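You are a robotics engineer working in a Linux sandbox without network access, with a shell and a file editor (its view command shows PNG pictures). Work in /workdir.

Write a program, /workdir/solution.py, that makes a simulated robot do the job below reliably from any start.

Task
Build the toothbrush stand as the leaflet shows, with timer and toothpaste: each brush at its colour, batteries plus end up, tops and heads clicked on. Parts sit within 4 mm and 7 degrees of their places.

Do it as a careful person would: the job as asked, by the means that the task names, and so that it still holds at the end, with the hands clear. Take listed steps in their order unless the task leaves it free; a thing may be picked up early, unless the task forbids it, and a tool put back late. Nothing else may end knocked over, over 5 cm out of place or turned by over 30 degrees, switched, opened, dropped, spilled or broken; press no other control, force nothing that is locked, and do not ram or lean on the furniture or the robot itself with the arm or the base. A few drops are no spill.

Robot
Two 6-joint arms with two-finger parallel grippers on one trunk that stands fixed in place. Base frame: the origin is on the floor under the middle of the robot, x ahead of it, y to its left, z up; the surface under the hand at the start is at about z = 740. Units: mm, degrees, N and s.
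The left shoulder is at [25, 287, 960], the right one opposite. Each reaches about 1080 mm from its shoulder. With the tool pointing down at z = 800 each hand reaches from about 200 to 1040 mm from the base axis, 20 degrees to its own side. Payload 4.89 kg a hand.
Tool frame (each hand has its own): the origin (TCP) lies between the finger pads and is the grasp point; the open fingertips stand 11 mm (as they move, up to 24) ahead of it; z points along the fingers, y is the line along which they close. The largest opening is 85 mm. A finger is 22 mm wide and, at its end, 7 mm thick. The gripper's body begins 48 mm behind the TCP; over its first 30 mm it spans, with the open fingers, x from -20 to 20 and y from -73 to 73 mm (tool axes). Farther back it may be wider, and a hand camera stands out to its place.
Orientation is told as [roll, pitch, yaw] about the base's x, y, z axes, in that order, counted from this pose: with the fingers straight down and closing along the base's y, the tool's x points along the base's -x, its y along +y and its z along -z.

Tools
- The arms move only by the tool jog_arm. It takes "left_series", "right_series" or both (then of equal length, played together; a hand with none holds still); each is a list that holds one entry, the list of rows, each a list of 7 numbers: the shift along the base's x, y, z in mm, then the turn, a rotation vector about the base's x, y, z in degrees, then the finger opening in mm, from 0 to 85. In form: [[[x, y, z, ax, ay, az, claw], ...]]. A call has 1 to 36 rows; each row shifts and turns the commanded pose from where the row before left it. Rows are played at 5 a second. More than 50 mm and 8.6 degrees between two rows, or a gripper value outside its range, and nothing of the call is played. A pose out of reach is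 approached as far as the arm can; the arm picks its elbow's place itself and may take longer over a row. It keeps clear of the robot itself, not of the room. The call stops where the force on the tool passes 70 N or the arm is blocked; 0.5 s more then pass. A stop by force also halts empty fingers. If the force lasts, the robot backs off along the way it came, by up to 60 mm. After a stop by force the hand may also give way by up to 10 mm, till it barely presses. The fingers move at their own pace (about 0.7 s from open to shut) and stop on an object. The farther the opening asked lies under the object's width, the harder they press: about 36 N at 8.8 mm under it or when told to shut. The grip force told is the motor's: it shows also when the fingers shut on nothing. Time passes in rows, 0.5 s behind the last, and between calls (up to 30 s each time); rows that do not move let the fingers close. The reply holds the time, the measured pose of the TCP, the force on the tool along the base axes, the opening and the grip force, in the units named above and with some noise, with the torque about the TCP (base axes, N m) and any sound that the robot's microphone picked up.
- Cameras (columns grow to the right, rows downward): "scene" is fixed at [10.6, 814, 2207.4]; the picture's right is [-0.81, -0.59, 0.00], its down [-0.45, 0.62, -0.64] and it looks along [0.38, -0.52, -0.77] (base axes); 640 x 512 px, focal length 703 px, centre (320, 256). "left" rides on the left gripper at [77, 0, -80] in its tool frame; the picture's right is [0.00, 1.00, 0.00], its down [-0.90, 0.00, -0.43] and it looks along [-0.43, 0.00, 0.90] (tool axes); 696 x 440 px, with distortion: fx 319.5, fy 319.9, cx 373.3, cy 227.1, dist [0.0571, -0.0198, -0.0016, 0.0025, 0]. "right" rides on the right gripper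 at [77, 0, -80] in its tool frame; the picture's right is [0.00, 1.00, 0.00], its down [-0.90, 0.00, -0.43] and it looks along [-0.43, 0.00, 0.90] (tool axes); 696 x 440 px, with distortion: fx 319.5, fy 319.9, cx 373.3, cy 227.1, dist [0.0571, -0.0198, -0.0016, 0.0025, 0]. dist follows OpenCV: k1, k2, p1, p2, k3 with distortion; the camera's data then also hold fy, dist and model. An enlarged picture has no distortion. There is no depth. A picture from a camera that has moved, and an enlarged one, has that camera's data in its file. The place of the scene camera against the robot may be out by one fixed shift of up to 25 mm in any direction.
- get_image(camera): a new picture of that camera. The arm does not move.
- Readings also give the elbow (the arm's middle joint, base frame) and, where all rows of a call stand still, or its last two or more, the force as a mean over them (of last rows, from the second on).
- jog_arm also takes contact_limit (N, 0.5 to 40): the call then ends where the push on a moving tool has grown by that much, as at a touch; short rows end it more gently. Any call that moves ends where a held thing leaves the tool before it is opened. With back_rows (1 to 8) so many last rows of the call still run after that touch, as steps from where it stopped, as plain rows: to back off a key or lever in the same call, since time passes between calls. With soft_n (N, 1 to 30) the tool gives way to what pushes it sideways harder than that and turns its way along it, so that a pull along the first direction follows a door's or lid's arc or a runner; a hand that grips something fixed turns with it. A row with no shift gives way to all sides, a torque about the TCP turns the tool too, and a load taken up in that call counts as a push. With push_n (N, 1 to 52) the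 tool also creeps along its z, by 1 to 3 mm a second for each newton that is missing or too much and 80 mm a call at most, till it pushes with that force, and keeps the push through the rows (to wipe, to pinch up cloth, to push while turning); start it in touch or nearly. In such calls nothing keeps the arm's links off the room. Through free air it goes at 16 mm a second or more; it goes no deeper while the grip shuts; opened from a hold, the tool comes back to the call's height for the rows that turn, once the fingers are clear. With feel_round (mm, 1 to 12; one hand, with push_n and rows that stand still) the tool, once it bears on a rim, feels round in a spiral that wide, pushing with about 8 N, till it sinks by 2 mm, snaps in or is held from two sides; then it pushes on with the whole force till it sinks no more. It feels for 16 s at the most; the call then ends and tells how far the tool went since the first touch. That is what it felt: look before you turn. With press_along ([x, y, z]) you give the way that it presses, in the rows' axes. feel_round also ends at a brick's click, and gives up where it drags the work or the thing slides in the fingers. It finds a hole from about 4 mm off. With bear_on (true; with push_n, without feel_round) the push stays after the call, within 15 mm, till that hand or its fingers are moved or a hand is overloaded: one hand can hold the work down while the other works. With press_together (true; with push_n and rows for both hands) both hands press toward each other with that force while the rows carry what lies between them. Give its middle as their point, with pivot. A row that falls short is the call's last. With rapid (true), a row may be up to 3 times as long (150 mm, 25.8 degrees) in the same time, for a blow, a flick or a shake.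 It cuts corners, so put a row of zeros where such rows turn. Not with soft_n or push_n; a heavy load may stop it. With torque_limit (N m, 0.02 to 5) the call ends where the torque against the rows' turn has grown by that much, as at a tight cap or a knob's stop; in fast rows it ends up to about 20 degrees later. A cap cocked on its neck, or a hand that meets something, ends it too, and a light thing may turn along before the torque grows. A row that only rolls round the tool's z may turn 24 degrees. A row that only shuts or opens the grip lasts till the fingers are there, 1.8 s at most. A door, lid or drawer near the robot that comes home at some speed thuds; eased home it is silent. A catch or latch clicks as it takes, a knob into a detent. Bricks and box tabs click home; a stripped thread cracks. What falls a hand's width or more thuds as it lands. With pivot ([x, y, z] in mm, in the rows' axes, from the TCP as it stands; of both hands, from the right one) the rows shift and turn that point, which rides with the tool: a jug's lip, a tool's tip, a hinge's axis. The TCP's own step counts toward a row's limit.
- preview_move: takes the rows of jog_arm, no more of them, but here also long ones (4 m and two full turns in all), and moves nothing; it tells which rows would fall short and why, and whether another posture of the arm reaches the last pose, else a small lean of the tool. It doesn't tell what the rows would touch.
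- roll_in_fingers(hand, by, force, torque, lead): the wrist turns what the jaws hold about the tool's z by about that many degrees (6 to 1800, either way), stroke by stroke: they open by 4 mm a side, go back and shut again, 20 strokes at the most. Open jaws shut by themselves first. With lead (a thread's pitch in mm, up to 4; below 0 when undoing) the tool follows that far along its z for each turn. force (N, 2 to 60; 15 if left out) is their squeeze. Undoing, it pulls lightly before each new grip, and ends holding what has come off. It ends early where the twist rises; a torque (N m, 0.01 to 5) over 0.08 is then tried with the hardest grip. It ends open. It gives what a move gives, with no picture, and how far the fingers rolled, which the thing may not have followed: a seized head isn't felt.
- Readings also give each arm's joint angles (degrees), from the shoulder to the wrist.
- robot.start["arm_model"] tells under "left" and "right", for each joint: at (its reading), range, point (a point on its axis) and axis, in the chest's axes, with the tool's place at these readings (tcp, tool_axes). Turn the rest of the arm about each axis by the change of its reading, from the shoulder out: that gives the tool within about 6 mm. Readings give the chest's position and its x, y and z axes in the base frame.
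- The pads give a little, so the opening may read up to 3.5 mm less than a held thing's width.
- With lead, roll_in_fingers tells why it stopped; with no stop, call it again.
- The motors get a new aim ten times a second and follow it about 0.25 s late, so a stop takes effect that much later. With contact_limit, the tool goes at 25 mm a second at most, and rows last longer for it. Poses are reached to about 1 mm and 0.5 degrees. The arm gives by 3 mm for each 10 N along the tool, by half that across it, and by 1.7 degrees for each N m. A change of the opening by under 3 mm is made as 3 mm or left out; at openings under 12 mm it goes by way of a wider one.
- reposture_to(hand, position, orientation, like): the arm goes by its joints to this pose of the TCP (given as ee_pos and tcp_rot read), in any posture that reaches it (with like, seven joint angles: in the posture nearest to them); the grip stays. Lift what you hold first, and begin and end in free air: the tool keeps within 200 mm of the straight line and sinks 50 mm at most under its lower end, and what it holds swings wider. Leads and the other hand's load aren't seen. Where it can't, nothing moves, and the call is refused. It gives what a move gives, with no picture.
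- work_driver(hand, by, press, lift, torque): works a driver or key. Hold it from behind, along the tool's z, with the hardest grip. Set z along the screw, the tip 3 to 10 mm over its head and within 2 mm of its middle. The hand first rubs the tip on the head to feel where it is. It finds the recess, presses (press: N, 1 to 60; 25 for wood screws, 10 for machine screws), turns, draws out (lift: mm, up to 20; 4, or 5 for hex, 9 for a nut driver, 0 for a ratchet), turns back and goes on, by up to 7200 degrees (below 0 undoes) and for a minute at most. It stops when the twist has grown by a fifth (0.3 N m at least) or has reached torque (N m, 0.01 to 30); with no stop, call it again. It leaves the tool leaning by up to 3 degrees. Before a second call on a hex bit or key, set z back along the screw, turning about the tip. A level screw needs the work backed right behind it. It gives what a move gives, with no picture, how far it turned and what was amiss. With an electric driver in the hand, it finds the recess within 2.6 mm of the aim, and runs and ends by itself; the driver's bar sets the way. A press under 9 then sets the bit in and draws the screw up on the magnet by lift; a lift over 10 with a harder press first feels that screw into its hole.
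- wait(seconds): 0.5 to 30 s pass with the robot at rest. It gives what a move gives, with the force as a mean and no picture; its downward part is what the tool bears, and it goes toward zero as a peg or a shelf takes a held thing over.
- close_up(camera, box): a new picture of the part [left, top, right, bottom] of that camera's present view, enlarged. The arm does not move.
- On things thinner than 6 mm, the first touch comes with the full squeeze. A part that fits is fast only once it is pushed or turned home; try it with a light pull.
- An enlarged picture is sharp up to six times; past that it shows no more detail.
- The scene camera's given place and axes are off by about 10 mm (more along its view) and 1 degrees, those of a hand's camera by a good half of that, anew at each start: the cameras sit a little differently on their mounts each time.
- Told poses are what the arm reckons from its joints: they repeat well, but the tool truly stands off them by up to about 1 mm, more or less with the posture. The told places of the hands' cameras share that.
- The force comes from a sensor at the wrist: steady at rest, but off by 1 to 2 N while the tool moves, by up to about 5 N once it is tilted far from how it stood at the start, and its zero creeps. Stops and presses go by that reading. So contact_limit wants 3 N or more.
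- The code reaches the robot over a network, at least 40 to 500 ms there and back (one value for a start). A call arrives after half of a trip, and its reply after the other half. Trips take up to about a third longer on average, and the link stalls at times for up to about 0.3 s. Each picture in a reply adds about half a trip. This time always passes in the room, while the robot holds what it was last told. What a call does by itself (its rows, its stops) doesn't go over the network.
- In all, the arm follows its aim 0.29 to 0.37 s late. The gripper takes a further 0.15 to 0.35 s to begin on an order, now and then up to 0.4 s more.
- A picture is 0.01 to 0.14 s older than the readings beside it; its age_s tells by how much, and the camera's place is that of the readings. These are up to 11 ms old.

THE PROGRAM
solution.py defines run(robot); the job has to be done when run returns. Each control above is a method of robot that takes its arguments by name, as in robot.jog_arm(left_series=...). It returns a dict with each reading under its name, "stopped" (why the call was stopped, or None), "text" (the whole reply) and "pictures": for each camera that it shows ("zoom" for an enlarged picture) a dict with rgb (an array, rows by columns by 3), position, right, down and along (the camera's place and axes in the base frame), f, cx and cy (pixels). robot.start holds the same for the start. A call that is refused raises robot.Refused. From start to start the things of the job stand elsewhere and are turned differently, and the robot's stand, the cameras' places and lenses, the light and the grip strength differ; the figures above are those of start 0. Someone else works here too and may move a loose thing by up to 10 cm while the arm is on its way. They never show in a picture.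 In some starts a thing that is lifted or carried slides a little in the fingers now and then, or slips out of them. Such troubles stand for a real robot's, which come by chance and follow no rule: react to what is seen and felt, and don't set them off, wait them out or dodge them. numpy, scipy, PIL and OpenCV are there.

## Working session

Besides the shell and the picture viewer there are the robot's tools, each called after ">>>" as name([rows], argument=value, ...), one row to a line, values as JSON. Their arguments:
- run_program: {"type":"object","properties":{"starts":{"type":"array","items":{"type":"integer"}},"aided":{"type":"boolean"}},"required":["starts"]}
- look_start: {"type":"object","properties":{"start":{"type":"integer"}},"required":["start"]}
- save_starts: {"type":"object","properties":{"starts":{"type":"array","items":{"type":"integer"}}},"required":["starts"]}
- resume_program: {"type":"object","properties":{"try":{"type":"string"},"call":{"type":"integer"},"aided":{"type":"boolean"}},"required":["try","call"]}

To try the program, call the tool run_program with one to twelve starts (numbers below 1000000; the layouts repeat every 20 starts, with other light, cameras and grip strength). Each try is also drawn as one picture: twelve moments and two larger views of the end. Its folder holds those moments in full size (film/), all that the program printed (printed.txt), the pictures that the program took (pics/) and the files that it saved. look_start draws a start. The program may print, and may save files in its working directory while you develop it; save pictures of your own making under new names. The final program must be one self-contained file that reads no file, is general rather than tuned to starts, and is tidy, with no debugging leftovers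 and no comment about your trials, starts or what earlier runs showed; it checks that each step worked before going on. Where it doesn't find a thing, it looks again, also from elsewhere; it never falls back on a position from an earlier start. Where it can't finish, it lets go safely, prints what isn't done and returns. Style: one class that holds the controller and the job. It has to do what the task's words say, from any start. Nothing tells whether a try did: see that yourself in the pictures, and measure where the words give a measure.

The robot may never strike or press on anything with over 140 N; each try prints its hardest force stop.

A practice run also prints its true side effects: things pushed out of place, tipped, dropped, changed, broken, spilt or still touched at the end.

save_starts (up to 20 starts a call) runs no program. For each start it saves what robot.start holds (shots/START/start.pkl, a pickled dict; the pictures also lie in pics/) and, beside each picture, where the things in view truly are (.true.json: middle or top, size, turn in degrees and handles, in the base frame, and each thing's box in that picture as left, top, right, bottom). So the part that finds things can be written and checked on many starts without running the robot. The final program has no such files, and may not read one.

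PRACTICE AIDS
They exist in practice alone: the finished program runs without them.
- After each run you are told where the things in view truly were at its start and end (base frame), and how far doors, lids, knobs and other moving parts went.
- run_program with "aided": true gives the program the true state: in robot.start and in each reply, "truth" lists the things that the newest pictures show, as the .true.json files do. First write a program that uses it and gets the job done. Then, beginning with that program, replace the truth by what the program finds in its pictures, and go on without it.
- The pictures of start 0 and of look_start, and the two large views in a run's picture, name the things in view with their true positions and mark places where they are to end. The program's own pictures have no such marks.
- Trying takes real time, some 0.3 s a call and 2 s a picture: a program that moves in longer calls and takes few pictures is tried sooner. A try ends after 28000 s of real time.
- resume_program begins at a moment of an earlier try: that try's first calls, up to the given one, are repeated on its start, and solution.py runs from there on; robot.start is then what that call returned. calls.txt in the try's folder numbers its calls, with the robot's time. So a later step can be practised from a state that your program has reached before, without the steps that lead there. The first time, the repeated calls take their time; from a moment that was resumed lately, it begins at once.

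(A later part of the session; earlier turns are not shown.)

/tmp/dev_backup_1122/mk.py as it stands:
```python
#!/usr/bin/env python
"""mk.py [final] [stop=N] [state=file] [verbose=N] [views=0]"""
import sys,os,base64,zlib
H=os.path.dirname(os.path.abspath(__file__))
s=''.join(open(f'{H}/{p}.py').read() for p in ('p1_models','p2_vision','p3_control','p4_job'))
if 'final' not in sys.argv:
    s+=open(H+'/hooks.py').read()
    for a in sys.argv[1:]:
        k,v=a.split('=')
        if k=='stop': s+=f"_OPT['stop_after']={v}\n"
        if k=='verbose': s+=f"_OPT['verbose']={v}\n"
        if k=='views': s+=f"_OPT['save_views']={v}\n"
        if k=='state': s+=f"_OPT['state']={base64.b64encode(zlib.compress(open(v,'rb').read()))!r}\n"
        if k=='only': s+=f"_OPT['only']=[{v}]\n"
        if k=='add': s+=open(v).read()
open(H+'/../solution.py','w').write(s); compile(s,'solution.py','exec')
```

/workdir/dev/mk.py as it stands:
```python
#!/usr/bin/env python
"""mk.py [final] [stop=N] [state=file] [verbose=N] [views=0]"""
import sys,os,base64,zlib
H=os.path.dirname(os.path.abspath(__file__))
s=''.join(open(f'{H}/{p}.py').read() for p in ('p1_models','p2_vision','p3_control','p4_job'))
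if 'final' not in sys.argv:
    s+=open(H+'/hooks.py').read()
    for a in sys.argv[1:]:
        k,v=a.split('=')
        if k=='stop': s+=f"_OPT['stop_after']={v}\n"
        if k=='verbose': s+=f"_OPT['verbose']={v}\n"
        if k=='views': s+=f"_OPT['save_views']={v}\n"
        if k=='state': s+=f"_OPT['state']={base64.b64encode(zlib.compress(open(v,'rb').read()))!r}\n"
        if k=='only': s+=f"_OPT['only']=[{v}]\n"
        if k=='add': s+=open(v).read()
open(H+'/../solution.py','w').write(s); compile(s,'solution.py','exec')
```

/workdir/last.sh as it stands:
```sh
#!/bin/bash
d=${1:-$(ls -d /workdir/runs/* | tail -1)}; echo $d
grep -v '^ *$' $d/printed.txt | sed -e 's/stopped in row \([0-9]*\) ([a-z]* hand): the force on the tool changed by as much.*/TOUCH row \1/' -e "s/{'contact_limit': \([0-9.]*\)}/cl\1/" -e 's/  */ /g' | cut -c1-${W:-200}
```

>>> run_program(starts=[141,145,153], aided=true)

```text
start 141: the program ran to its end; ended at 166 s after 88 calls; force stops 0; side effects: none; picture: runs/044_start141/film.png
truly, at the start (base frame, mm): stone stand middle [560.0, -17.0, 753.0], turned -88.0 degrees; white liner middle [398.0, 19.0, 756.0], turned 94.0 degrees; red brush barrel middle [401.0, 317.0, 769.0], turned 169.0 degrees; brush battery middle [542.0, 218.0, 765.0], turned -115.0 degrees; yellow brush barrel middle [443.0, 234.0, 769.0], turned 6.0 degrees; brush battery middle [372.0, 177.0, 765.0], turned 178.0 degrees; green brush barrel middle [640.0, 56.0, 769.0], turned -134.0 degrees; brush battery middle [394.0, 253.0, 765.0], turned 44.0 degrees; blue brush barrel middle [466.0, 14.0, 769.0], turned 156.0 degrees; brush battery middle [630.0, 479.0, 765.0], turned -24.0 degrees; sand timer middle [433.0, 185.0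, 782.0], turned 127.0 degrees; mint toothpaste middle [401.0, -226.0, 800.0], turned 162.0 degrees; red motor top middle [446.0, -312.0, 751.0], turned -111.0 degrees; red brush head middle [647.0, -409.0, 789.0], turned -88.0 degrees; yellow motor top middle [464.0, -551.0, 751.0], turned 152.0 degrees; yellow brush head middle [646.0, -365.0, 789.0], turned -88.0 degrees
truly, at the end (base frame, mm): stone stand middle [560.0, -17.0, 753.0], turned -88.0 degrees; white liner middle [560.0, -17.0, 762.0], turned 92.0 degrees; red brush barrel middle [401.0, 317.0, 769.0], turned 169.0 degrees; brush battery middle [542.0, 218.0, 765.0], turned -115.0 degrees; yellow brush barrel middle [443.0, 234.0, 769.0], turned 6.0 degrees; brush battery middle [372.0, 177.0, 765.0], turned 178.0 degrees; green brush barrel middle [640.0, 56.0, 769.0], turned -134.0 degrees; brush battery middle [394.0, 253.0, 765.0], turned 44.0 degrees; blue brush barrel middle [466.0, 14.0, 769.0], turned 156.0 degrees; brush battery middle [630.0, 479.0, 765.0], turned -24.0 degrees; sand timer middle [433.0, 185.0, 782.0], turned 127.0 degrees; mint toothpaste middle [401.0, -226.0, 800.0], turned 162.0 degrees; red motor top middle [446.0, -312.0, 751.0], turned -111.0 degrees; red brush head middle [647.0, -409.0, 789.0], turned -88.0 degrees; yellow motor top middle [464.0, -551.0, 751.0], turned 152.0 degrees; yellow brush head middle [646.0, -365.0, 789.0], turned -88.0 degrees

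start 145: the program ran to its end; ended at 177 s after 92 calls; force stops 0; side effects: none; picture: runs/044_start145/film.png
truly, at the start (base frame, mm): stone stand middle [633.0, -86.0, 753.0], turned 91.0 degrees; white liner middle [518.0, -219.0, 756.0], turned -96.0 degrees; red brush barrel middle [789.0, 18.0, 769.0], turned -46.0 degrees; brush battery middle [785.0, 108.0, 765.0], turned 152.0 degrees; yellow brush barrel middle [848.0, 20.0, 769.0], turned -143.0 degrees; brush battery middle [771.0, 58.0, 765.0], turned 94.0 degrees; green brush barrel middle [515.0, 144.0, 769.0], turned 173.0 degrees; brush battery middle [613.0, 211.0, 765.0], turned 160.0 degrees; blue brush barrel middle [673.0, 229.0, 769.0], turned -136.0 degrees; brush battery middle [488.0, -64.0, 765.0], turned 61.0 degrees; sand timer middle [559.0, 149.0, 782.0], turned -172.0 degrees; mint toothpaste middle [508.0, -390.0, 800.0], turned 97.0 degrees; red motor top middle [641.0, -481.0, 751.0], turned -62.0 degrees; red brush head middle [718.0, -483.0, 789.0], turned -121.0 degrees; yellow motor top middle [587.0, -582.0, 751.0], turned -101.0 degrees; yellow brush head middle [741.0, -445.0, 789.0], turned -121.0 degrees
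truly, at the end (base frame, mm): stone stand middle [633.0, -86.0, 753.0], turned 91.0 degrees; white liner middle [633.0, -86.0, 762.0], turned -89.0 degrees; red brush barrel middle [789.0, 18.0, 769.0], turned -46.0 degrees; brush battery middle [785.0, 108.0, 765.0], turned 152.0 degrees; yellow brush barrel middle [848.0, 20.0, 769.0], turned -143.0 degrees; brush battery middle [771.0, 58.0, 765.0], turned 94.0 degrees; green brush barrel middle [515.0, 144.0, 769.0], turned 173.0 degrees; brush battery middle [613.0, 211.0, 765.0], turned 160.0 degrees; blue brush barrel middle [673.0, 229.0, 769.0], turned -136.0 degrees; brush battery middle [488.0, -64.0, 765.0], turned 61.0 degrees; sand timer middle [559.0, 149.0, 782.0], turned -172.0 degrees; mint toothpaste middle [508.0, -390.0, 800.0], turned 97.0 degrees; red motor top middle [641.0, -481.0, 751.0], turned -62.0 degrees; red brush head middle [718.0, -483.0, 789.0], turned -121.0 degrees; yellow motor top middle [587.0, -582.0, 751.0], turned -101.0 degrees; yellow brush head middle [741.0, -445.0, 789.0], turned -121.0 degrees

start 153: the program ran to its end; ended at 227 s after 117 calls; force stops 0; side effects: none; picture: runs/044_start153/film.png
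truly, at the start (base frame, mm): stone stand middle [467.0, -24.0, 753.0], turned -88.0 degrees; white liner middle [366.0, -35.0, 756.0], turned -96.0 degrees; red brush barrel middle [369.0, 113.0, 769.0], turned -38.0 degrees; brush battery middle [525.0, 198.0, 765.0], turned -40.0 degrees; yellow brush barrel middle [310.0, 164.0, 769.0], turned 10.0 degrees; brush battery middle [362.0, 153.0, 765.0], turned -85.0 degrees; green brush barrel middle [417.0, 331.0, 769.0], turned 140.0 degrees; brush battery middle [428.0, 243.0, 765.0], turned 21.0 degrees; blue brush barrel middle [590.0, 16.0, 769.0], turned 68.0 degrees; brush battery middle [466.0, 413.0, 765.0], turned 3.0 degrees; sand timer middle [306.0, 22.0, 782.0], turned 95.0 degrees; mint toothpaste middle [412.0, -249.0, 800.0], turned 31.0 degrees; red motor top middle [522.0, -389.0, 751.0], turned 177.0 degrees; red brush head middle [626.0, -454.0, 789.0], turned -87.0 degrees; yellow motor top middle [462.0, -546.0, 751.0], turned 67.0 degrees; yellow brush head middle [624.0, -410.0, 789.0], turned -87.0 degrees
truly, at the end (base frame, mm): stone stand middle [467.0, -24.0, 753.0], turned -88.0 degrees; white liner middle [467.0, -24.0, 762.0], turned -88.0 degrees; red brush barrel middle [369.0, 113.0, 769.0], turned -38.0 degrees; brush battery middle [525.0, 198.0, 765.0], turned -40.0 degrees; yellow brush barrel middle [310.0, 164.0, 769.0], turned 10.0 degrees; brush battery middle [362.0, 153.0, 765.0], turned -85.0 degrees; green brush barrel middle [417.0, 331.0, 769.0], turned 140.0 degrees; brush battery middle [428.0, 243.0, 765.0], turned 21.0 degrees; blue brush barrel middle [590.0, 16.0, 769.0], turned 68.0 degrees; brush battery middle [466.0, 413.0, 765.0], turned 3.0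 degrees; sand timer middle [306.0, 22.0, 782.0], turned 95.0 degrees; mint toothpaste middle [412.0, -249.0, 800.0], turned 31.0 degrees; red motor top middle [522.0, -389.0, 751.0], turned 177.0 degrees; red brush head middle [626.0, -454.0, 789.0], turned -87.0 degrees; yellow motor top middle [462.0, -546.0, 751.0], turned 67.0 degrees; yellow brush head middle [624.0, -410.0, 789.0], turned -87.0 degrees
```

```bash
cd /workdir; (cd dev; python mk.py final); for d in runs/044_*; do W=170 ./last.sh $d | grep -E "^runs|liner:|INSERT|measure_grip|is_in_place|^ grip"; done; python -m py_compile solution.py; grep -c "_OPT\|truth\|pickle" solution.py; awk 'length>120' solution.py | wc -l; python -m pyflakes solution.py 2>&1 | head -3; sed -n 48,64p solution.py
```

```text
runs/044_start141
 f002_measure_grip_liner_None share 0.93 moved [-0.34 -0.06 0.07 -0.03 -0. -0.02] at [639.27 -15.05 824.16] vs truth [ 0.27 -0.98 0.16] yaw 92.0/92.0 tilt 0.2/0
 grip True [-55.24 0.13 44.83] axis [ -0.1 0. -57.3] x [57.3 -0.24 -0.1 ] colour 0.00
 INSERT liner None left -0.3 False
 f004_is_in_place_liner_None share 0.83 moved [-0.28 0.29 0. 0. 0. -0.04] at [559.59 -17.56 746.2 ] vs truth [-0.41 -0.56 0.2 ] yaw -87.8/92.0 tilt 0.0/0
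runs/044_start145
 f002_measure_grip_liner_None share 0.90 moved [-0.57 0.36 0.32 -0.06 0.01 -0.02] at [702.97 -84.52 784.23] vs truth [-0.08 -0.59 0.23] yaw 90.9/-89.0 tilt 0.3/0
 grip True [-54.88 -0.27 44.28] axis [ -0.1 -0.1 -57.3] x [57.3 -0.12 -0.1 ] colour 0.00
 INSERT liner None left 0.1 False
 f004_is_in_place_liner_None share 0.82 moved [ 0.14 -0.19 0. -0. -0. -0.24] at [633.56 -86.93 746. ] vs truth [ 0.56 -0.93 0. ] yaw 90.5/-89.0 tilt 0.0/0
runs/044_start153
the liner: there is no room to set it down
the liner: there is no room to set it down
the liner: there is no room to set it down
the liner: there is no room to set it down
 f002_measure_grip_liner_None share 0.93 moved [-0.09 -0.48 -0.6 0.25 -0.36 0.03] at [715.65 220.32 789.52] vs truth [-0.42 0.3 -0.48] yaw 31.7/-148.0 tilt 0.2/0
 grip True [16.57 0.26 75.27] axis [ 40.52 0.07 -40.52] x [-40.52 -0.06 -40.52] colour 0.00
 f005_measure_grip_liner_None share 0.88 moved [ 0.24 0.55 -0.08 0.16 0.02 0.26] at [536.8 -20.53 783.82] vs truth [-0.16 1.39 -0.18] yaw 92.1/-88.0 tilt 0.3/0
 grip True [-54.47 0.28 44.58] axis [ -0.1 0. -57.3] x [57.3 -0.09 -0.1 ] colour 0.00
 INSERT liner None left 0.3 False
 f007_is_in_place_liner_None share 0.83 moved [-0.46 -0.04 -0. 0. 0. -0.13] at [466.96 -23.62 746.2 ] vs truth [-0.04 0.38 0.2 ] yaw -88.1/-88.0 tilt 0.0/0
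0
0
python3.13: No module named pyflakes
          "right": [(460, -460), (670, -460), (670, -200), (460, -200)]}
CALIBRATION = [(0, 290, -80, -15), (-50, 270, -10, -42), (50, 270, 0, -5), (0, 290, 80, -15), (50, 250, 30, -30),
               (-40, 330, 0, -20)]  # place along the stand, distance, yaw, tilt
# By kind: the fingertips' height on the part, its width there, how far under its width the fingers are sent,
# the way from first meeting its host to its seat, and the last part of that way, in which it may be tight.
HANDLING = {kind: SimpleNamespace(tips=tips, width=width, bite=bite, depth=depth, tight=tight,
                                  clicks=kind in ("top", "head"), drop=0.0, doubt=3.5, present=PRESENT, spots=(0,))
            for kind, (tips, width, bite, depth, tight) in {
                "liner": (21.5, 40, OPEN, 20, 16.5), "barrel": (30, 23, OPEN, 28, 24.5),
                "battery": (32, 14.2, OPEN, 38, 34.5), "top": (16, 23, OPEN, 20, 4), "head": (48, 10.5, OPEN, 18, 14.5),
                "timer": (60, 25, 6, 20, 16.5), "paste": (105, 7, 7, 20, 16.5)}.items()}
HANDLING["battery"].drop = 7.5  # it is let go this far above its seat, which lies too deep for the fingers
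HANDLING["paste"].doubt = 10.0  # how far its height in the fingers may be misjudged, as it is seen end on
HANDLING["liner"].present = 0.55  # its long sides still match after it has moved along them
HANDLING["liner"].spots = (0, 30, -30, 55, -55)  # where along its length it may be taken
DROOPS = {"top": 1.0, "head": 1.0, "paste": 7.5}  # how far a lying part's axis dips
LEAFLET_AXES = np.array([[0.492, 0.0, 0.870], [0.0, 1.0, 0.0]])
```

```bash
cd /workdir/dev; (nohup python full.py 0,1,2,3,4,5,6,7,8,9,10,11,12,13,14,15,16,17,18,19 0 > /tmp/fullA.txt 2>&1 &); md5sum ../solution.py; tail -3 ../solution.py
```

```text
e52744ab3ed7bce2db0185eb6ab22d20  ../solution.py

def run(robot):
    StandBuilder(robot).build()
```

>>> run_program(starts=[216,217,218,219,220,221,222,223,224,225,226,227])

```text
start 216: the program ran to its end; ended at 1295 s after 586 calls; force stops 0; side effects: none; picture: runs/045_start216/film.png
truly, at the start (base frame, mm): stone stand middle [687.0, -28.0, 753.0], turned -71.0 degrees; white liner middle [511.0, -120.0, 756.0], turned 82.0 degrees; red brush barrel middle [560.0, 91.0, 769.0], turned 69.0 degrees; brush battery middle [620.0, 453.0, 765.0], turned 141.0 degrees; yellow brush barrel middle [847.0, 146.0, 769.0], turned 157.0 degrees; brush battery middle [629.0, 331.0, 765.0], turned -57.0 degrees; green brush barrel middle [823.0, 346.0, 769.0], turned -79.0 degrees; brush battery middle [846.0, 17.0, 765.0], turned 123.0 degrees; blue brush barrel middle [592.0, 258.0, 769.0], turned -153.0 degrees; brush battery middle [888.0, 54.0, 765.0], turned 88.0 degrees; sand timer middle [496.0, 78.0, 782.0], turned -161.0 degrees; mint toothpaste middle [478.0, -283.0, 800.0], turned 173.0 degrees; red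 motor top middle [611.0, -346.0, 751.0], turned -58.0 degrees; red brush head middle [709.0, -459.0, 789.0], turned -123.0 degrees; yellow motor top middle [616.0, -495.0, 751.0], turned 3.0 degrees; yellow brush head middle [733.0, -422.0, 789.0], turned -123.0 degrees
truly, at the end (base frame, mm): stone stand middle [687.0, -28.0, 753.0], turned -71.0 degrees; white liner middle [687.0, -28.0, 762.0], turned 109.0 degrees; red brush barrel middle [660.0, 51.0, 779.0], turned -152.0 degrees; brush battery middle [714.0, -105.0, 795.0], turned 138.0 degrees; yellow brush barrel middle [678.0, -1.0, 779.0], turned 132.0 degrees; brush battery middle [679.0, -1.0, 795.0], turned -49.0 degrees; green brush barrel middle [697.0, -53.0, 779.0], turned -105.0 degrees; brush battery middle [696.0, -53.0, 795.0], turned 131.0 degrees; blue brush barrel middle [715.0, -105.0, 779.0], turned -176.0 degrees; brush battery middle [660.0, 50.0, 795.0], turned 74.0 degrees; sand timer middle [640.0, 107.0, 788.0], turned 159.0 degrees; mint toothpaste middle [734.0, -163.0, 806.0], turned -72.0 degrees; red motor top middle [660.0, 51.0, 842.0], turned -84.0 degrees; red brush head middle [658.0, 50.0, 902.0], turned -71.0 degrees; yellow motor top middle [678.0, -1.0, 842.0], turned 147.0 degrees; yellow brush head middle [676.0, -2.0, 902.0], turned -71.0 degrees
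The stand is complete.

start 217: the program ran to its end; ended at 1275 s after 560 calls; force stops 0; side effects: none; picture: runs/045_start217/film.png
truly, at the start (base frame, mm): stone stand middle [485.0, -84.0, 753.0], turned -87.0 degrees; white liner middle [369.0, -102.0, 756.0], turned -96.0 degrees; red brush barrel middle [523.0, 153.0, 769.0], turned 108.0 degrees; brush battery middle [393.0, 211.0, 765.0], turned -27.0 degrees; yellow brush barrel middle [651.0, 101.0, 769.0], turned -101.0 degrees; brush battery middle [413.0, 174.0, 765.0], turned -73.0 degrees; green brush barrel middle [394.0, 278.0, 769.0], turned -4.0 degrees; brush battery middle [646.0, -145.0, 765.0], turned -166.0 degrees; blue brush barrel middle [609.0, -38.0, 769.0], turned -97.0 degrees; brush battery middle [608.0, -211.0, 765.0], turned 146.0 degrees; sand timer middle [383.0, 56.0, 782.0], turned 26.0 degrees; mint toothpaste middle [363.0, -327.0, 800.0], turned -7.0 degrees; red motor top middle [481.0, -412.0, 751.0], turned -82.0 degrees; red brush head middle [618.0, -490.0, 789.0], turned -63.0 degrees; yellow motor top middle [420.0, -519.0, 751.0], turned -6.0 degrees; yellow brush head middle [598.0, -451.0, 789.0], turned -63.0 degrees
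truly, at the end (base frame, mm): stone stand middle [485.0, -84.0, 753.0], turned -87.0 degrees; white liner middle [485.0, -84.0, 762.0], turned -87.0 degrees; red brush barrel middle [482.0, -1.0, 779.0], turned 112.0 degrees; yellow brush barrel middle [484.0, -57.0, 779.0], turned -52.0 degrees; green brush barrel middle [486.0, -111.0, 779.0], turned -46.0 degrees; brush battery middle [486.0, -111.0, 795.0], turned -162.0 degrees; blue brush barrel middle [489.0, -166.0, 779.0], turned -138.0 degrees; brush battery middle [482.0, -1.0, 795.0], turned 142.0 degrees; sand timer middle [478.0, 59.0, 788.0], turned -32.0 degrees; mint toothpaste middle [492.0, -228.0, 806.0], turned 91.0 degrees; red motor top middle [482.0, -1.0, 842.0], turned -159.0 degrees; red brush head middle [479.0, -1.0, 902.0], turned -88.0 degrees; yellow motor top middle [484.0, -57.0, 842.0], turned -160.0 degrees; yellow brush head middle [481.0, -57.0, 902.0], turned -88.0 degrees; green motor top middle [486.0, -111.0, 842.0], turned 119.0 degrees; green brush head middle [484.0, -111.0, 902.0], turned -87.0 degrees
The stand is complete.

start 218: the program ran to its end; ended at 1130 s after 604 calls; force stops 0; side effects: none; picture: runs/045_start218/film.png
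truly, at the start (base frame, mm): stone stand middle [573.0, -28.0, 753.0], turned -95.0 degrees; white liner middle [424.0, -83.0, 756.0], turned -72.0 degrees; red brush barrel middle [467.0, 128.0, 769.0], turned 69.0 degrees; brush battery middle [380.0, 99.0, 765.0], turned -172.0 degrees; yellow brush barrel middle [544.0, 183.0, 769.0], turned 125.0 degrees; brush battery middle [738.0, 67.0, 765.0], turned 91.0 degrees; green brush barrel middle [415.0, 188.0, 769.0], turned 83.0 degrees; brush battery middle [746.0, 11.0, 765.0], turned 136.0 degrees; blue brush barrel middle [756.0, 231.0, 769.0], turned -118.0 degrees; brush battery middle [517.0, 355.0, 765.0], turned 42.0 degrees; sand timer middle [367.0, 333.0, 782.0], turned -129.0 degrees; mint toothpaste middle [409.0, -240.0, 800.0], turned 148.0 degrees; red motor top middle [499.0, -337.0, 751.0], turned 31.0 degrees; red brush head middle [675.0, -429.0, 789.0], turned -91.0 degrees; yellow motor top middle [537.0, -498.0, 751.0], turned 175.0 degrees; yellow brush head middle [675.0, -385.0, 789.0], turned -91.0 degrees
truly, at the end (base frame, mm): stone stand middle [573.0, -28.0, 753.0], turned -95.0 degrees; white liner middle [573.0, -28.0, 762.0], turned -95.0 degrees; red brush barrel middle [581.0, 54.0, 779.0], turned 65.0 degrees; brush battery middle [565.0, -110.0, 795.0], turned -166.0 degrees; yellow brush barrel middle [576.0, -1.0, 779.0], turned -149.0 degrees; brush battery middle [576.0, -1.0, 795.0], turned 100.0 degrees; green brush barrel middle [570.0, -55.0, 779.0], turned 121.0 degrees; blue brush barrel middle [565.0, -110.0, 779.0], turned -77.0 degrees; brush battery middle [570.0, -55.0, 795.0], turned 40.0 degrees; sand timer middle [586.0, 115.0, 788.0], turned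 166.0 degrees; mint toothpaste middle [560.0, -171.0, 806.0], turned 84.0 degrees; red motor top middle [581.0, 54.0, 842.0], turned -124.0 degrees; red brush head middle [578.0, 54.0, 902.0], turned -95.0 degrees; yellow motor top middle [576.0, -1.0, 842.0], turned -140.0 degrees; yellow brush head middle [573.0, -1.0, 902.0], turned -95.0 degrees; green motor top middle [570.0, -55.0, 842.0], turned 42.0 degrees
the blue top: it slipped out of the fingers
The stand is complete.

start 219: the program ran to its end; ended at 1441 s after 676 calls; force stops 0; side effects: none; picture: runs/045_start219/film.png
truly, at the start (base frame, mm): stone stand middle [680.0, -149.0, 753.0], turned 93.0 degrees; white liner middle [505.0, -210.0, 756.0], turned 102.0 degrees; red brush barrel middle [502.0, -61.0, 769.0], turned 149.0 degrees; brush battery middle [699.0, 342.0, 765.0], turned -96.0 degrees; yellow brush barrel middle [579.0, 137.0, 769.0], turned 155.0 degrees; brush battery middle [585.0, 221.0, 765.0], turned -146.0 degrees; green brush barrel middle [816.0, -146.0, 769.0], turned -84.0 degrees; brush battery middle [759.0, 103.0, 765.0], turned -113.0 degrees; blue brush barrel middle [779.0, -99.0, 769.0], turned -163.0 degrees; brush battery middle [581.0, 75.0, 765.0], turned -81.0 degrees; sand timer middle [519.0, 19.0, 782.0], turned -78.0 degrees; mint toothpaste middle [434.0, -421.0, 800.0], turned 3.0 degrees; red motor top middle [604.0, -479.0, 751.0], turned -159.0 degrees; red brush head middle [750.0, -555.0, 789.0], turned -103.0 degrees; yellow motor top middle [514.0, -561.0, 751.0], turned 11.0 degrees; yellow brush head middle [761.0, -512.0, 789.0], turned -103.0 degrees
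truly, at the end (base frame, mm): stone stand middle [680.0, -149.0, 753.0], turned 93.0 degrees; white liner middle [680.0, -149.0, 762.0], turned 93.0 degrees; red brush barrel middle [684.0, -231.0, 779.0], turned 153.0 degrees; brush battery middle [684.0, -231.0, 795.0], turned -98.0 degrees; yellow brush barrel middle [682.0, -176.0, 779.0], turned 115.0 degrees; brush battery middle [682.0, -176.0, 795.0], turned -132.0 degrees; green brush barrel middle [678.0, -121.0, 779.0], turned -127.0 degrees; brush battery middle [678.0, -121.0, 795.0], turned -99.0 degrees; blue brush barrel middle [676.0, -66.0, 779.0], turned 155.0 degrees; brush battery middle [676.0, -67.0, 795.0], turned -67.0 degrees; sand timer middle [687.0, -292.0, 788.0], turned 45.0 degrees; mint toothpaste middle [674.0, -6.0, 806.0], turned 94.0 degrees; red motor top middle [684.0, -231.0, 842.0], turned 81.0 degrees; red brush head middle [687.0, -231.0, 902.0], turned 93.0 degrees; yellow motor top middle [682.0, -176.0, 842.0], turned -139.0 degrees; yellow brush head middle [685.0, -176.0, 902.0], turned 93.0 degrees
the battery of the red brush: the hand cannot get to its place with this grip
the yellow top: it met the rim
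the yellow top: it met the rim
the red head: the hand cannot get to its place with this grip
the yellow head: the hand cannot get to its place with this grip
The stand is complete.

start 220: the program ran to its end; ended at 1055 s after 548 calls; force stops 0; side effects: none; picture: runs/045_start220/film.png
truly, at the start (base frame, mm): stone stand middle [695.0, -113.0, 753.0], turned 62.0 degrees; white liner middle [525.0, -223.0, 756.0], turned -92.0 degrees; red brush barrel middle [810.0, 176.0, 769.0], turned 23.0 degrees; brush battery middle [562.0, 144.0, 765.0], turned -78.0 degrees; yellow brush barrel middle [486.0, -49.0, 769.0], turned 40.0 degrees; brush battery middle [540.0, 74.0, 765.0], turned -106.0 degrees; green brush barrel middle [635.0, 174.0, 769.0], turned -92.0 degrees; brush battery middle [677.0, 164.0, 765.0], turned -66.0 degrees; blue brush barrel middle [890.0, 264.0, 769.0], turned -35.0 degrees; brush battery middle [620.0, 253.0, 765.0], turned -13.0 degrees; sand timer middle [584.0, 206.0, 782.0], turned -143.0 degrees; mint toothpaste middle [525.0, -445.0, 800.0], turned 151.0 degrees; red motor top middle [593.0, -391.0, 751.0], turned 89.0 degrees; red brush head middle [810.0, -526.0, 789.0], turned -71.0 degrees; yellow motor top middle [664.0, -637.0, 751.0], turned -134.0 degrees; yellow brush head middle [796.0, -484.0, 789.0], turned -71.0 degrees
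truly, at the end (base frame, mm): stone stand middle [695.0, -113.0, 753.0], turned 62.0 degrees; white liner middle [695.0, -112.0, 762.0], turned -119.0 degrees; red brush barrel middle [654.0, -185.0, 779.0], turned 23.0 degrees; brush battery middle [655.0, -185.0, 795.0], turned -100.0 degrees; yellow brush barrel middle [681.0, -137.0, 779.0], turned 57.0 degrees; brush battery middle [734.0, -40.0, 795.0], turned -101.0 degrees; green brush barrel middle [708.0, -88.0, 779.0], turned -74.0 degrees; brush battery middle [708.0, -88.0, 795.0], turned -69.0 degrees; blue brush barrel middle [734.0, -40.0, 779.0], turned -16.0 degrees; brush battery middle [682.0, -137.0, 795.0], turned 76.0 degrees; sand timer middle [626.0, -238.0, 788.0], turned -51.0 degrees; mint toothpaste middle [763.0, 14.0, 806.0], turned 60.0 degrees; red motor top middle [654.0, -185.0, 842.0], turned -168.0 degrees; red brush head middle [657.0, -186.0, 902.0], turned 62.0 degrees; yellow motor top middle [681.0, -137.0, 842.0], turned -164.0 degrees; yellow brush head middle [683.0, -138.0, 902.0], turned 62.0 degrees
The stand is complete.

start 221: the program ran to its end; ended at 1361 s after 579 calls; force stops 0; side effects: none; picture: runs/045_start221/film.png
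truly, at the start (base frame, mm): stone stand middle [560.0, -17.0, 753.0], turned -88.0 degrees; white liner middle [398.0, 19.0, 756.0], turned 94.0 degrees; red brush barrel middle [401.0, 317.0, 769.0], turned 169.0 degrees; brush battery middle [542.0, 218.0, 765.0], turned -115.0 degrees; yellow brush barrel middle [443.0, 234.0, 769.0], turned 6.0 degrees; brush battery middle [372.0, 177.0, 765.0], turned 178.0 degrees; green brush barrel middle [640.0, 56.0, 769.0], turned -134.0 degrees; brush battery middle [394.0, 253.0, 765.0], turned 44.0 degrees; blue brush barrel middle [466.0, 14.0, 769.0], turned 156.0 degrees; brush battery middle [630.0, 479.0, 765.0], turned -24.0 degrees; sand timer middle [433.0, 185.0, 782.0], turned 127.0 degrees; mint toothpaste middle [401.0, -226.0, 800.0], turned 162.0 degrees; red motor top middle [446.0, -312.0, 751.0], turned -111.0 degrees; red brush head middle [647.0, -409.0, 789.0], turned -88.0 degrees; yellow motor top middle [464.0, -551.0, 751.0], turned 152.0 degrees; yellow brush head middle [646.0, -365.0, 789.0], turned -88.0 degrees
truly, at the end (base frame, mm): stone stand middle [560.0, -17.0, 753.0], turned -88.0 degrees; white liner middle [560.0, -17.0, 762.0], turned 92.0 degrees; red brush barrel middle [556.0, 66.0, 779.0], turned 170.0 degrees; brush battery middle [556.0, 65.0, 795.0], turned -105.0 degrees; yellow brush barrel middle [558.0, 11.0, 779.0], turned 37.0 degrees; green brush barrel middle [561.0, -45.0, 779.0], turned -175.0 degrees; blue brush barrel middle [563.0, -99.0, 779.0], turned 112.0 degrees; brush battery middle [559.0, 11.0, 795.0], turned -11.0 degrees; sand timer middle [554.0, 126.0, 788.0], turned 69.0 degrees; mint toothpaste middle [566.0, -161.0, 806.0], turned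 91.0 degrees; red motor top middle [556.0, 66.0, 842.0], turned -157.0 degrees; red brush head middle [554.0, 65.0, 902.0], turned -88.0 degrees; yellow motor top middle [558.0, 11.0, 842.0], turned -43.0 degrees; yellow brush head middle [556.0, 10.0, 902.0], turned -89.0 degrees; green motor top middle [561.0, -45.0, 842.0], turned -26.0 degrees; green brush head middle [558.0, -45.0, 902.0], turned -87.0 degrees
The stand is complete.

start 222: the program ran to its end; ended at 1294 s after 546 calls; force stops 0; side effects: none; picture: runs/045_start222/film.png
truly, at the start (base frame, mm): stone stand middle [525.0, -99.0, 753.0], turned -91.0 degrees; white liner middle [426.0, -179.0, 756.0], turned 86.0 degrees; red brush barrel middle [653.0, 100.0, 769.0], turned 166.0 degrees; brush battery middle [601.0, 312.0, 765.0], turned 17.0 degrees; yellow brush barrel middle [659.0, 34.0, 769.0], turned 154.0 degrees; brush battery middle [603.0, -37.0, 765.0], turned 60.0 degrees; green brush barrel middle [494.0, 161.0, 769.0], turned -135.0 degrees; brush battery middle [838.0, 135.0, 765.0], turned 51.0 degrees; blue brush barrel middle [736.0, 56.0, 769.0], turned -165.0 degrees; brush battery middle [613.0, 273.0, 765.0], turned 110.0 degrees; sand timer middle [435.0, -30.0, 782.0], turned 161.0 degrees; mint toothpaste middle [498.0, -332.0, 800.0], turned 2.0 degrees; red motor top middle [600.0, -316.0, 781.0], turned -91.0 degrees; red brush head middle [728.0, -531.0, 789.0], turned -82.0 degrees; yellow motor top middle [590.0, -622.0, 751.0], turned -122.0 degrees; yellow brush head middle [721.0, -488.0, 789.0], turned -82.0 degrees
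truly, at the end (base frame, mm): stone stand middle [525.0, -99.0, 753.0], turned -91.0 degrees; white liner middle [525.0, -99.0, 762.0], turned 90.0 degrees; red brush barrel middle [525.0, -16.0, 779.0], turned -167.0 degrees; brush battery middle [524.0, -127.0, 795.0], turned 76.0 degrees; yellow brush barrel middle [525.0, -71.0, 779.0], turned 107.0 degrees; brush battery middle [525.0, -71.0, 795.0], turned 59.0 degrees; green brush barrel middle [525.0, -127.0, 779.0], turned -90.0 degrees; brush battery middle [526.0, -15.0, 795.0], turned 40.0 degrees; blue brush barrel middle [525.0, -182.0, 779.0], turned -123.0 degrees; brush battery middle [525.0, -181.0, 795.0], turned 102.0 degrees; sand timer middle [527.0, 44.0, 788.0], turned 101.0 degrees; mint toothpaste middle [524.0, -242.0, 806.0], turned 88.0 degrees; red motor top middle [525.0, -16.0, 842.0], turned -111.0 degrees; red brush head middle [523.0, -16.0, 902.0], turned -90.0 degrees; yellow motor top middle [525.0, -71.0, 842.0], turned -136.0 degrees; yellow brush head middle [523.0, -71.0, 902.0], turned -90.0 degrees
the blue top: the right arm did not arrive: out of reach
the blue top: it met the rim
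The stand is complete.

start 223: the program ran to its end; ended at 1155 s after 577 calls; force stops 0; side effects: none; picture: runs/045_start223/film.png
truly, at the start (base frame, mm): stone stand middle [573.0, -5.0, 753.0], turned -45.0 degrees; white liner middle [363.0, -76.0, 756.0], turned -93.0 degrees; red brush barrel middle [372.0, 273.0, 769.0], turned 22.0 degrees; brush battery middle [624.0, 520.0, 765.0], turned -13.0 degrees; yellow brush barrel middle [537.0, 218.0, 769.0], turned -8.0 degrees; brush battery middle [584.0, 176.0, 765.0], turned -87.0 degrees; green brush barrel middle [338.0, 177.0, 769.0], turned -12.0 degrees; brush battery middle [597.0, 481.0, 765.0], turned -49.0 degrees; blue brush barrel middle [323.0, 370.0, 769.0], turned 120.0 degrees; brush battery middle [445.0, 281.0, 765.0], turned 14.0 degrees; sand timer middle [397.0, 201.0, 782.0], turned 92.0 degrees; mint toothpaste middle [323.0, -314.0, 800.0], turned -31.0 degrees; red motor top middle [580.0, -348.0, 751.0], turned 23.0 degrees; red brush head middle [690.0, -381.0, 789.0], turned -83.0 degrees; yellow motor top middle [530.0, -510.0, 751.0], turned -95.0 degrees; yellow brush head middle [685.0, -337.0, 789.0], turned -83.0 degrees
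truly, at the end (base frame, mm): stone stand middle [573.0, -5.0, 753.0], turned -45.0 degrees; white liner middle [572.0, -4.0, 762.0], turned -45.0 degrees; red brush barrel middle [514.0, 54.0, 779.0], turned 35.0 degrees; brush battery middle [591.0, -24.0, 795.0], turned -17.0 degrees; yellow brush barrel middle [553.0, 15.0, 779.0], turned -8.0 degrees; brush battery middle [514.0, 54.0, 795.0], turned -83.0 degrees; green brush barrel middle [591.0, -24.0, 779.0], turned -12.0 degrees; brush battery middle [553.0, 15.0, 795.0], turned -79.0 degrees; blue brush barrel middle [630.0, -63.0, 779.0], turned 119.0 degrees; brush battery middle [630.0, -63.0, 795.0], turned 15.0 degrees; sand timer middle [472.0, 96.0, 788.0], turned 77.0 degrees; mint toothpaste middle [674.0, -106.0, 806.0], turned -46.0 degrees; red motor top middle [514.0, 54.0, 842.0], turned -173.0 degrees; red brush head middle [512.0, 53.0, 902.0], turned -45.0 degrees; yellow motor top middle [553.0, 15.0, 842.0], turned -180.0 degrees; yellow brush head middle [552.0, 14.0, 902.0], turned -45.0 degrees
The stand is complete.

start 224: the program ran to its end; ended at 1132 s after 572 calls; force stops 0; side effects: none; picture: runs/045_start224/film.png
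truly, at the start (base frame, mm): stone stand middle [497.0, -89.0, 753.0], turned -86.0 degrees; white liner middle [393.0, -140.0, 756.0], turned 92.0 degrees; red brush barrel middle [623.0, 387.0, 769.0], turned 53.0 degrees; brush battery middle [514.0, 298.0, 765.0], turned -164.0 degrees; yellow brush barrel middle [756.0, 159.0, 769.0], turned 149.0 degrees; brush battery middle [400.0, 252.0, 765.0], turned -70.0 degrees; green brush barrel middle [323.0, -58.0, 769.0], turned -166.0 degrees; brush battery middle [609.0, -13.0, 765.0], turned -67.0 degrees; blue brush barrel middle [702.0, 200.0, 769.0], turned 77.0 degrees; brush battery middle [653.0, 1.0, 765.0], turned -106.0 degrees; sand timer middle [533.0, 246.0, 782.0], turned 108.0 degrees; mint toothpaste middle [361.0, -361.0, 800.0], turned 49.0 degrees; red motor top middle [505.0, -419.0, 751.0], turned -133.0 degrees; red brush head middle [660.0, -481.0, 789.0], turned -58.0 degrees; yellow motor top middle [568.0, -564.0, 751.0], turned 21.0 degrees; yellow brush head middle [637.0, -444.0, 789.0], turned -58.0 degrees
truly, at the end (base frame, mm): stone stand middle [497.0, -89.0, 753.0], turned -86.0 degrees; white liner middle [498.0, -89.0, 762.0], turned 94.0 degrees; red brush barrel middle [492.0, -6.0, 779.0], turned 58.0 degrees; brush battery middle [505.0, -171.0, 795.0], turned -130.0 degrees; yellow brush barrel middle [496.0, -61.0, 779.0], turned 108.0 degrees; brush battery middle [500.0, -116.0, 795.0], turned -72.0 degrees; green brush barrel middle [501.0, -116.0, 779.0], turned 155.0 degrees; brush battery middle [496.0, -61.0, 795.0], turned -75.0 degrees; blue brush barrel middle [505.0, -171.0, 779.0], turned 36.0 degrees; brush battery middle [492.0, -7.0, 795.0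], turned 21.0 degrees; sand timer middle [487.0, 53.0, 788.0], turned 47.0 degrees; mint toothpaste middle [508.0, -231.0, 806.0], turned 94.0 degrees; red motor top middle [492.0, -6.0, 842.0], turned -129.0 degrees; red brush head middle [490.0, -7.0, 902.0], turned -86.0 degrees; yellow motor top middle [496.0, -61.0, 842.0], turned 140.0 degrees; yellow brush head middle [494.0, -61.0, 902.0], turned -86.0 degrees
the timer: it slipped out of the fingers
The stand is complete.

start 225: the program ran to its end; ended at 1303 s after 572 calls; force stops 0; side effects: none; picture: runs/045_start225/film.png
truly, at the start (base frame, mm): stone stand middle [633.0, -86.0, 753.0], turned 91.0 degrees; white liner middle [518.0, -219.0, 756.0], turned -96.0 degrees; red brush barrel middle [789.0, 18.0, 769.0], turned -46.0 degrees; brush battery middle [785.0, 108.0, 765.0], turned 152.0 degrees; yellow brush barrel middle [848.0, 20.0, 769.0], turned -143.0 degrees; brush battery middle [771.0, 58.0, 765.0], turned 94.0 degrees; green brush barrel middle [515.0, 144.0, 769.0], turned 173.0 degrees; brush battery middle [613.0, 211.0, 765.0], turned 160.0 degrees; blue brush barrel middle [673.0, 229.0, 769.0], turned -136.0 degrees; brush battery middle [488.0, -64.0, 765.0], turned 61.0 degrees; sand timer middle [559.0, 149.0, 782.0], turned -172.0 degrees; mint toothpaste middle [508.0, -390.0, 800.0], turned 97.0 degrees; red motor top middle [641.0, -481.0, 751.0], turned -62.0 degrees; red brush head middle [718.0, -483.0, 789.0], turned -121.0 degrees; yellow motor top middle [587.0, -582.0, 751.0], turned -101.0 degrees; yellow brush head middle [741.0, -445.0, 789.0], turned -121.0 degrees
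truly, at the end (base frame, mm): stone stand middle [633.0, -86.0, 753.0], turned 91.0 degrees; white liner middle [633.0, -86.0, 762.0], turned -89.0 degrees; red brush barrel middle [634.0, -168.0, 779.0], turned 180.0 degrees; brush battery middle [632.0, -58.0, 795.0], turned 154.0 degrees; yellow brush barrel middle [633.0, -113.0, 779.0], turned 172.0 degrees; brush battery middle [635.0, -168.0, 795.0], turned 100.0 degrees; green brush barrel middle [632.0, -58.0, 779.0], turned 127.0 degrees; brush battery middle [632.0, -3.0, 795.0], turned 169.0 degrees; blue brush barrel middle [631.0, -3.0, 779.0], turned 179.0 degrees; brush battery middle [633.0, -113.0, 795.0], turned 67.0 degrees; sand timer middle [635.0, -230.0, 788.0], turned -52.0 degrees; mint toothpaste middle [631.0, 58.0, 806.0], turned 89.0 degrees; red motor top middle [634.0, -168.0, 842.0], turned 108.0 degrees; red brush head middle [637.0, -168.0, 902.0], turned 91.0 degrees; yellow motor top middle [633.0, -113.0, 842.0], turned -135.0 degrees; yellow brush head middle [635.0, -113.0, 902.0], turned 91.0 degrees
The stand is complete.

start 226: the program ran to its end; ended at 1261 s after 619 calls; force stops 0; side effects: none; picture: runs/045_start226/film.png
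truly, at the start (base frame, mm): stone stand middle [631.0, 38.0, 753.0], turned -69.0 degrees; white liner middle [468.0, -50.0, 756.0], turned -89.0 degrees; red brush barrel middle [736.0, 447.0, 769.0], turned -30.0 degrees; brush battery middle [443.0, 508.0, 765.0], turned 86.0 degrees; yellow brush barrel middle [767.0, 165.0, 769.0], turned 121.0 degrees; brush battery middle [523.0, 376.0, 765.0], turned -75.0 degrees; green brush barrel middle [581.0, 404.0, 769.0], turned -48.0 degrees; brush battery middle [492.0, 132.0, 765.0], turned 38.0 degrees; blue brush barrel middle [428.0, 369.0, 769.0], turned 73.0 degrees; brush battery middle [768.0, 52.0, 765.0], turned -11.0 degrees; sand timer middle [497.0, 210.0, 782.0], turned 144.0 degrees; mint toothpaste middle [461.0, -306.0, 800.0], turned 123.0 degrees; red motor top middle [609.0, -313.0, 781.0], turned -94.0 degrees; red brush head middle [694.0, -392.0, 789.0], turned -124.0 degrees; yellow motor top middle [617.0, -502.0, 751.0], turned -100.0 degrees; yellow brush head middle [718.0, -356.0, 789.0], turned -124.0 degrees
truly, at the end (base frame, mm): stone stand middle [631.0, 38.0, 753.0], turned -69.0 degrees; white liner middle [632.0, 37.0, 762.0], turned -69.0 degrees; red brush barrel middle [602.0, 115.0, 779.0], turned -27.0 degrees; brush battery middle [662.0, -39.0, 795.0], turned -151.0 degrees; yellow brush barrel middle [622.0, 63.0, 779.0], turned 97.0 degrees; brush battery middle [622.0, 63.0, 795.0], turned -70.0 degrees; green brush barrel middle [642.0, 12.0, 779.0], turned -72.0 degrees; brush battery middle [642.0, 12.0, 795.0], turned 56.0 degrees; blue brush barrel middle [662.0, -39.0, 779.0], turned 50.0 degrees; brush battery middle [603.0, 115.0, 795.0], turned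 -16.0 degrees; sand timer middle [581.0, 171.0, 788.0], turned 105.0 degrees; mint toothpaste middle [683.0, -97.0, 806.0], turned 110.0 degrees; red motor top middle [602.0, 115.0, 842.0], turned -65.0 degrees; red brush head middle [600.0, 114.0, 902.0], turned -69.0 degrees; yellow motor top middle [622.0, 63.0, 842.0], turned 156.0 degrees; yellow brush head middle [620.0, 62.0, 902.0], turned -70.0 degrees
the liner: it is no longer there
the battery of the blue brush: it slipped out of the fingers
the blue top: it slipped out of the fingers
The stand is complete.

start 227: the program ran to its end; ended at 1086 s after 560 calls; force stops 0; side effects: none; picture: runs/045_start227/film.png
truly, at the start (base frame, mm): stone stand middle [543.0, -55.0, 753.0], turned -90.0 degrees; white liner middle [379.0, -28.0, 756.0], turned -90.0 degrees; red brush barrel middle [688.0, -19.0, 769.0], turned 149.0 degrees; brush battery middle [530.0, 347.0, 765.0], turned 41.0 degrees; yellow brush barrel middle [648.0, 119.0, 769.0], turned -72.0 degrees; brush battery middle [496.0, 281.0, 765.0], turned -15.0 degrees; green brush barrel middle [471.0, 387.0, 769.0], turned -7.0 degrees; brush battery middle [709.0, 359.0, 765.0], turned -92.0 degrees; blue brush barrel middle [370.0, 212.0, 769.0], turned -3.0 degrees; brush battery middle [662.0, 404.0, 765.0], turned 52.0 degrees; sand timer middle [438.0, 51.0, 782.0], turned 34.0 degrees; mint toothpaste middle [410.0, -198.0, 800.0], turned 25.0 degrees; red motor top middle [441.0, -335.0, 751.0], turned -156.0 degrees; red brush head middle [672.0, -440.0, 789.0], turned -106.0 degrees; yellow motor top middle [435.0, -410.0, 751.0], turned -174.0 degrees; yellow brush head middle [684.0, -397.0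, 789.0], turned -106.0 degrees
truly, at the end (base frame, mm): stone stand middle [543.0, -55.0, 753.0], turned -90.0 degrees; white liner middle [543.0, -55.0, 762.0], turned -90.0 degrees; red brush barrel middle [543.0, 28.0, 779.0], turned 150.0 degrees; brush battery middle [543.0, -138.0, 795.0], turned 49.0 degrees; yellow brush barrel middle [544.0, -28.0, 779.0], turned -115.0 degrees; brush battery middle [544.0, -28.0, 795.0], turned -13.0 degrees; green brush barrel middle [544.0, -83.0, 779.0], turned 41.0 degrees; brush battery middle [543.0, 28.0, 795.0], turned -93.0 degrees; blue brush barrel middle [544.0, -137.0, 779.0], turned 44.0 degrees; brush battery middle [543.0, -82.0, 795.0], turned 43.0 degrees; sand timer middle [543.0, 89.0, 788.0], turned -26.0 degrees; mint toothpaste middle [544.0, -198.0, 806.0], turned 90.0 degrees; red motor top middle [543.0, 28.0, 842.0], turned 173.0 degrees; red brush head middle [541.0, 28.0, 902.0], turned -91.0 degrees; yellow motor top middle [544.0, -28.0, 842.0], turned -143.0 degrees; yellow brush head middle [541.0, -28.0, 902.0], turned -90.0 degrees
The stand is complete.
```

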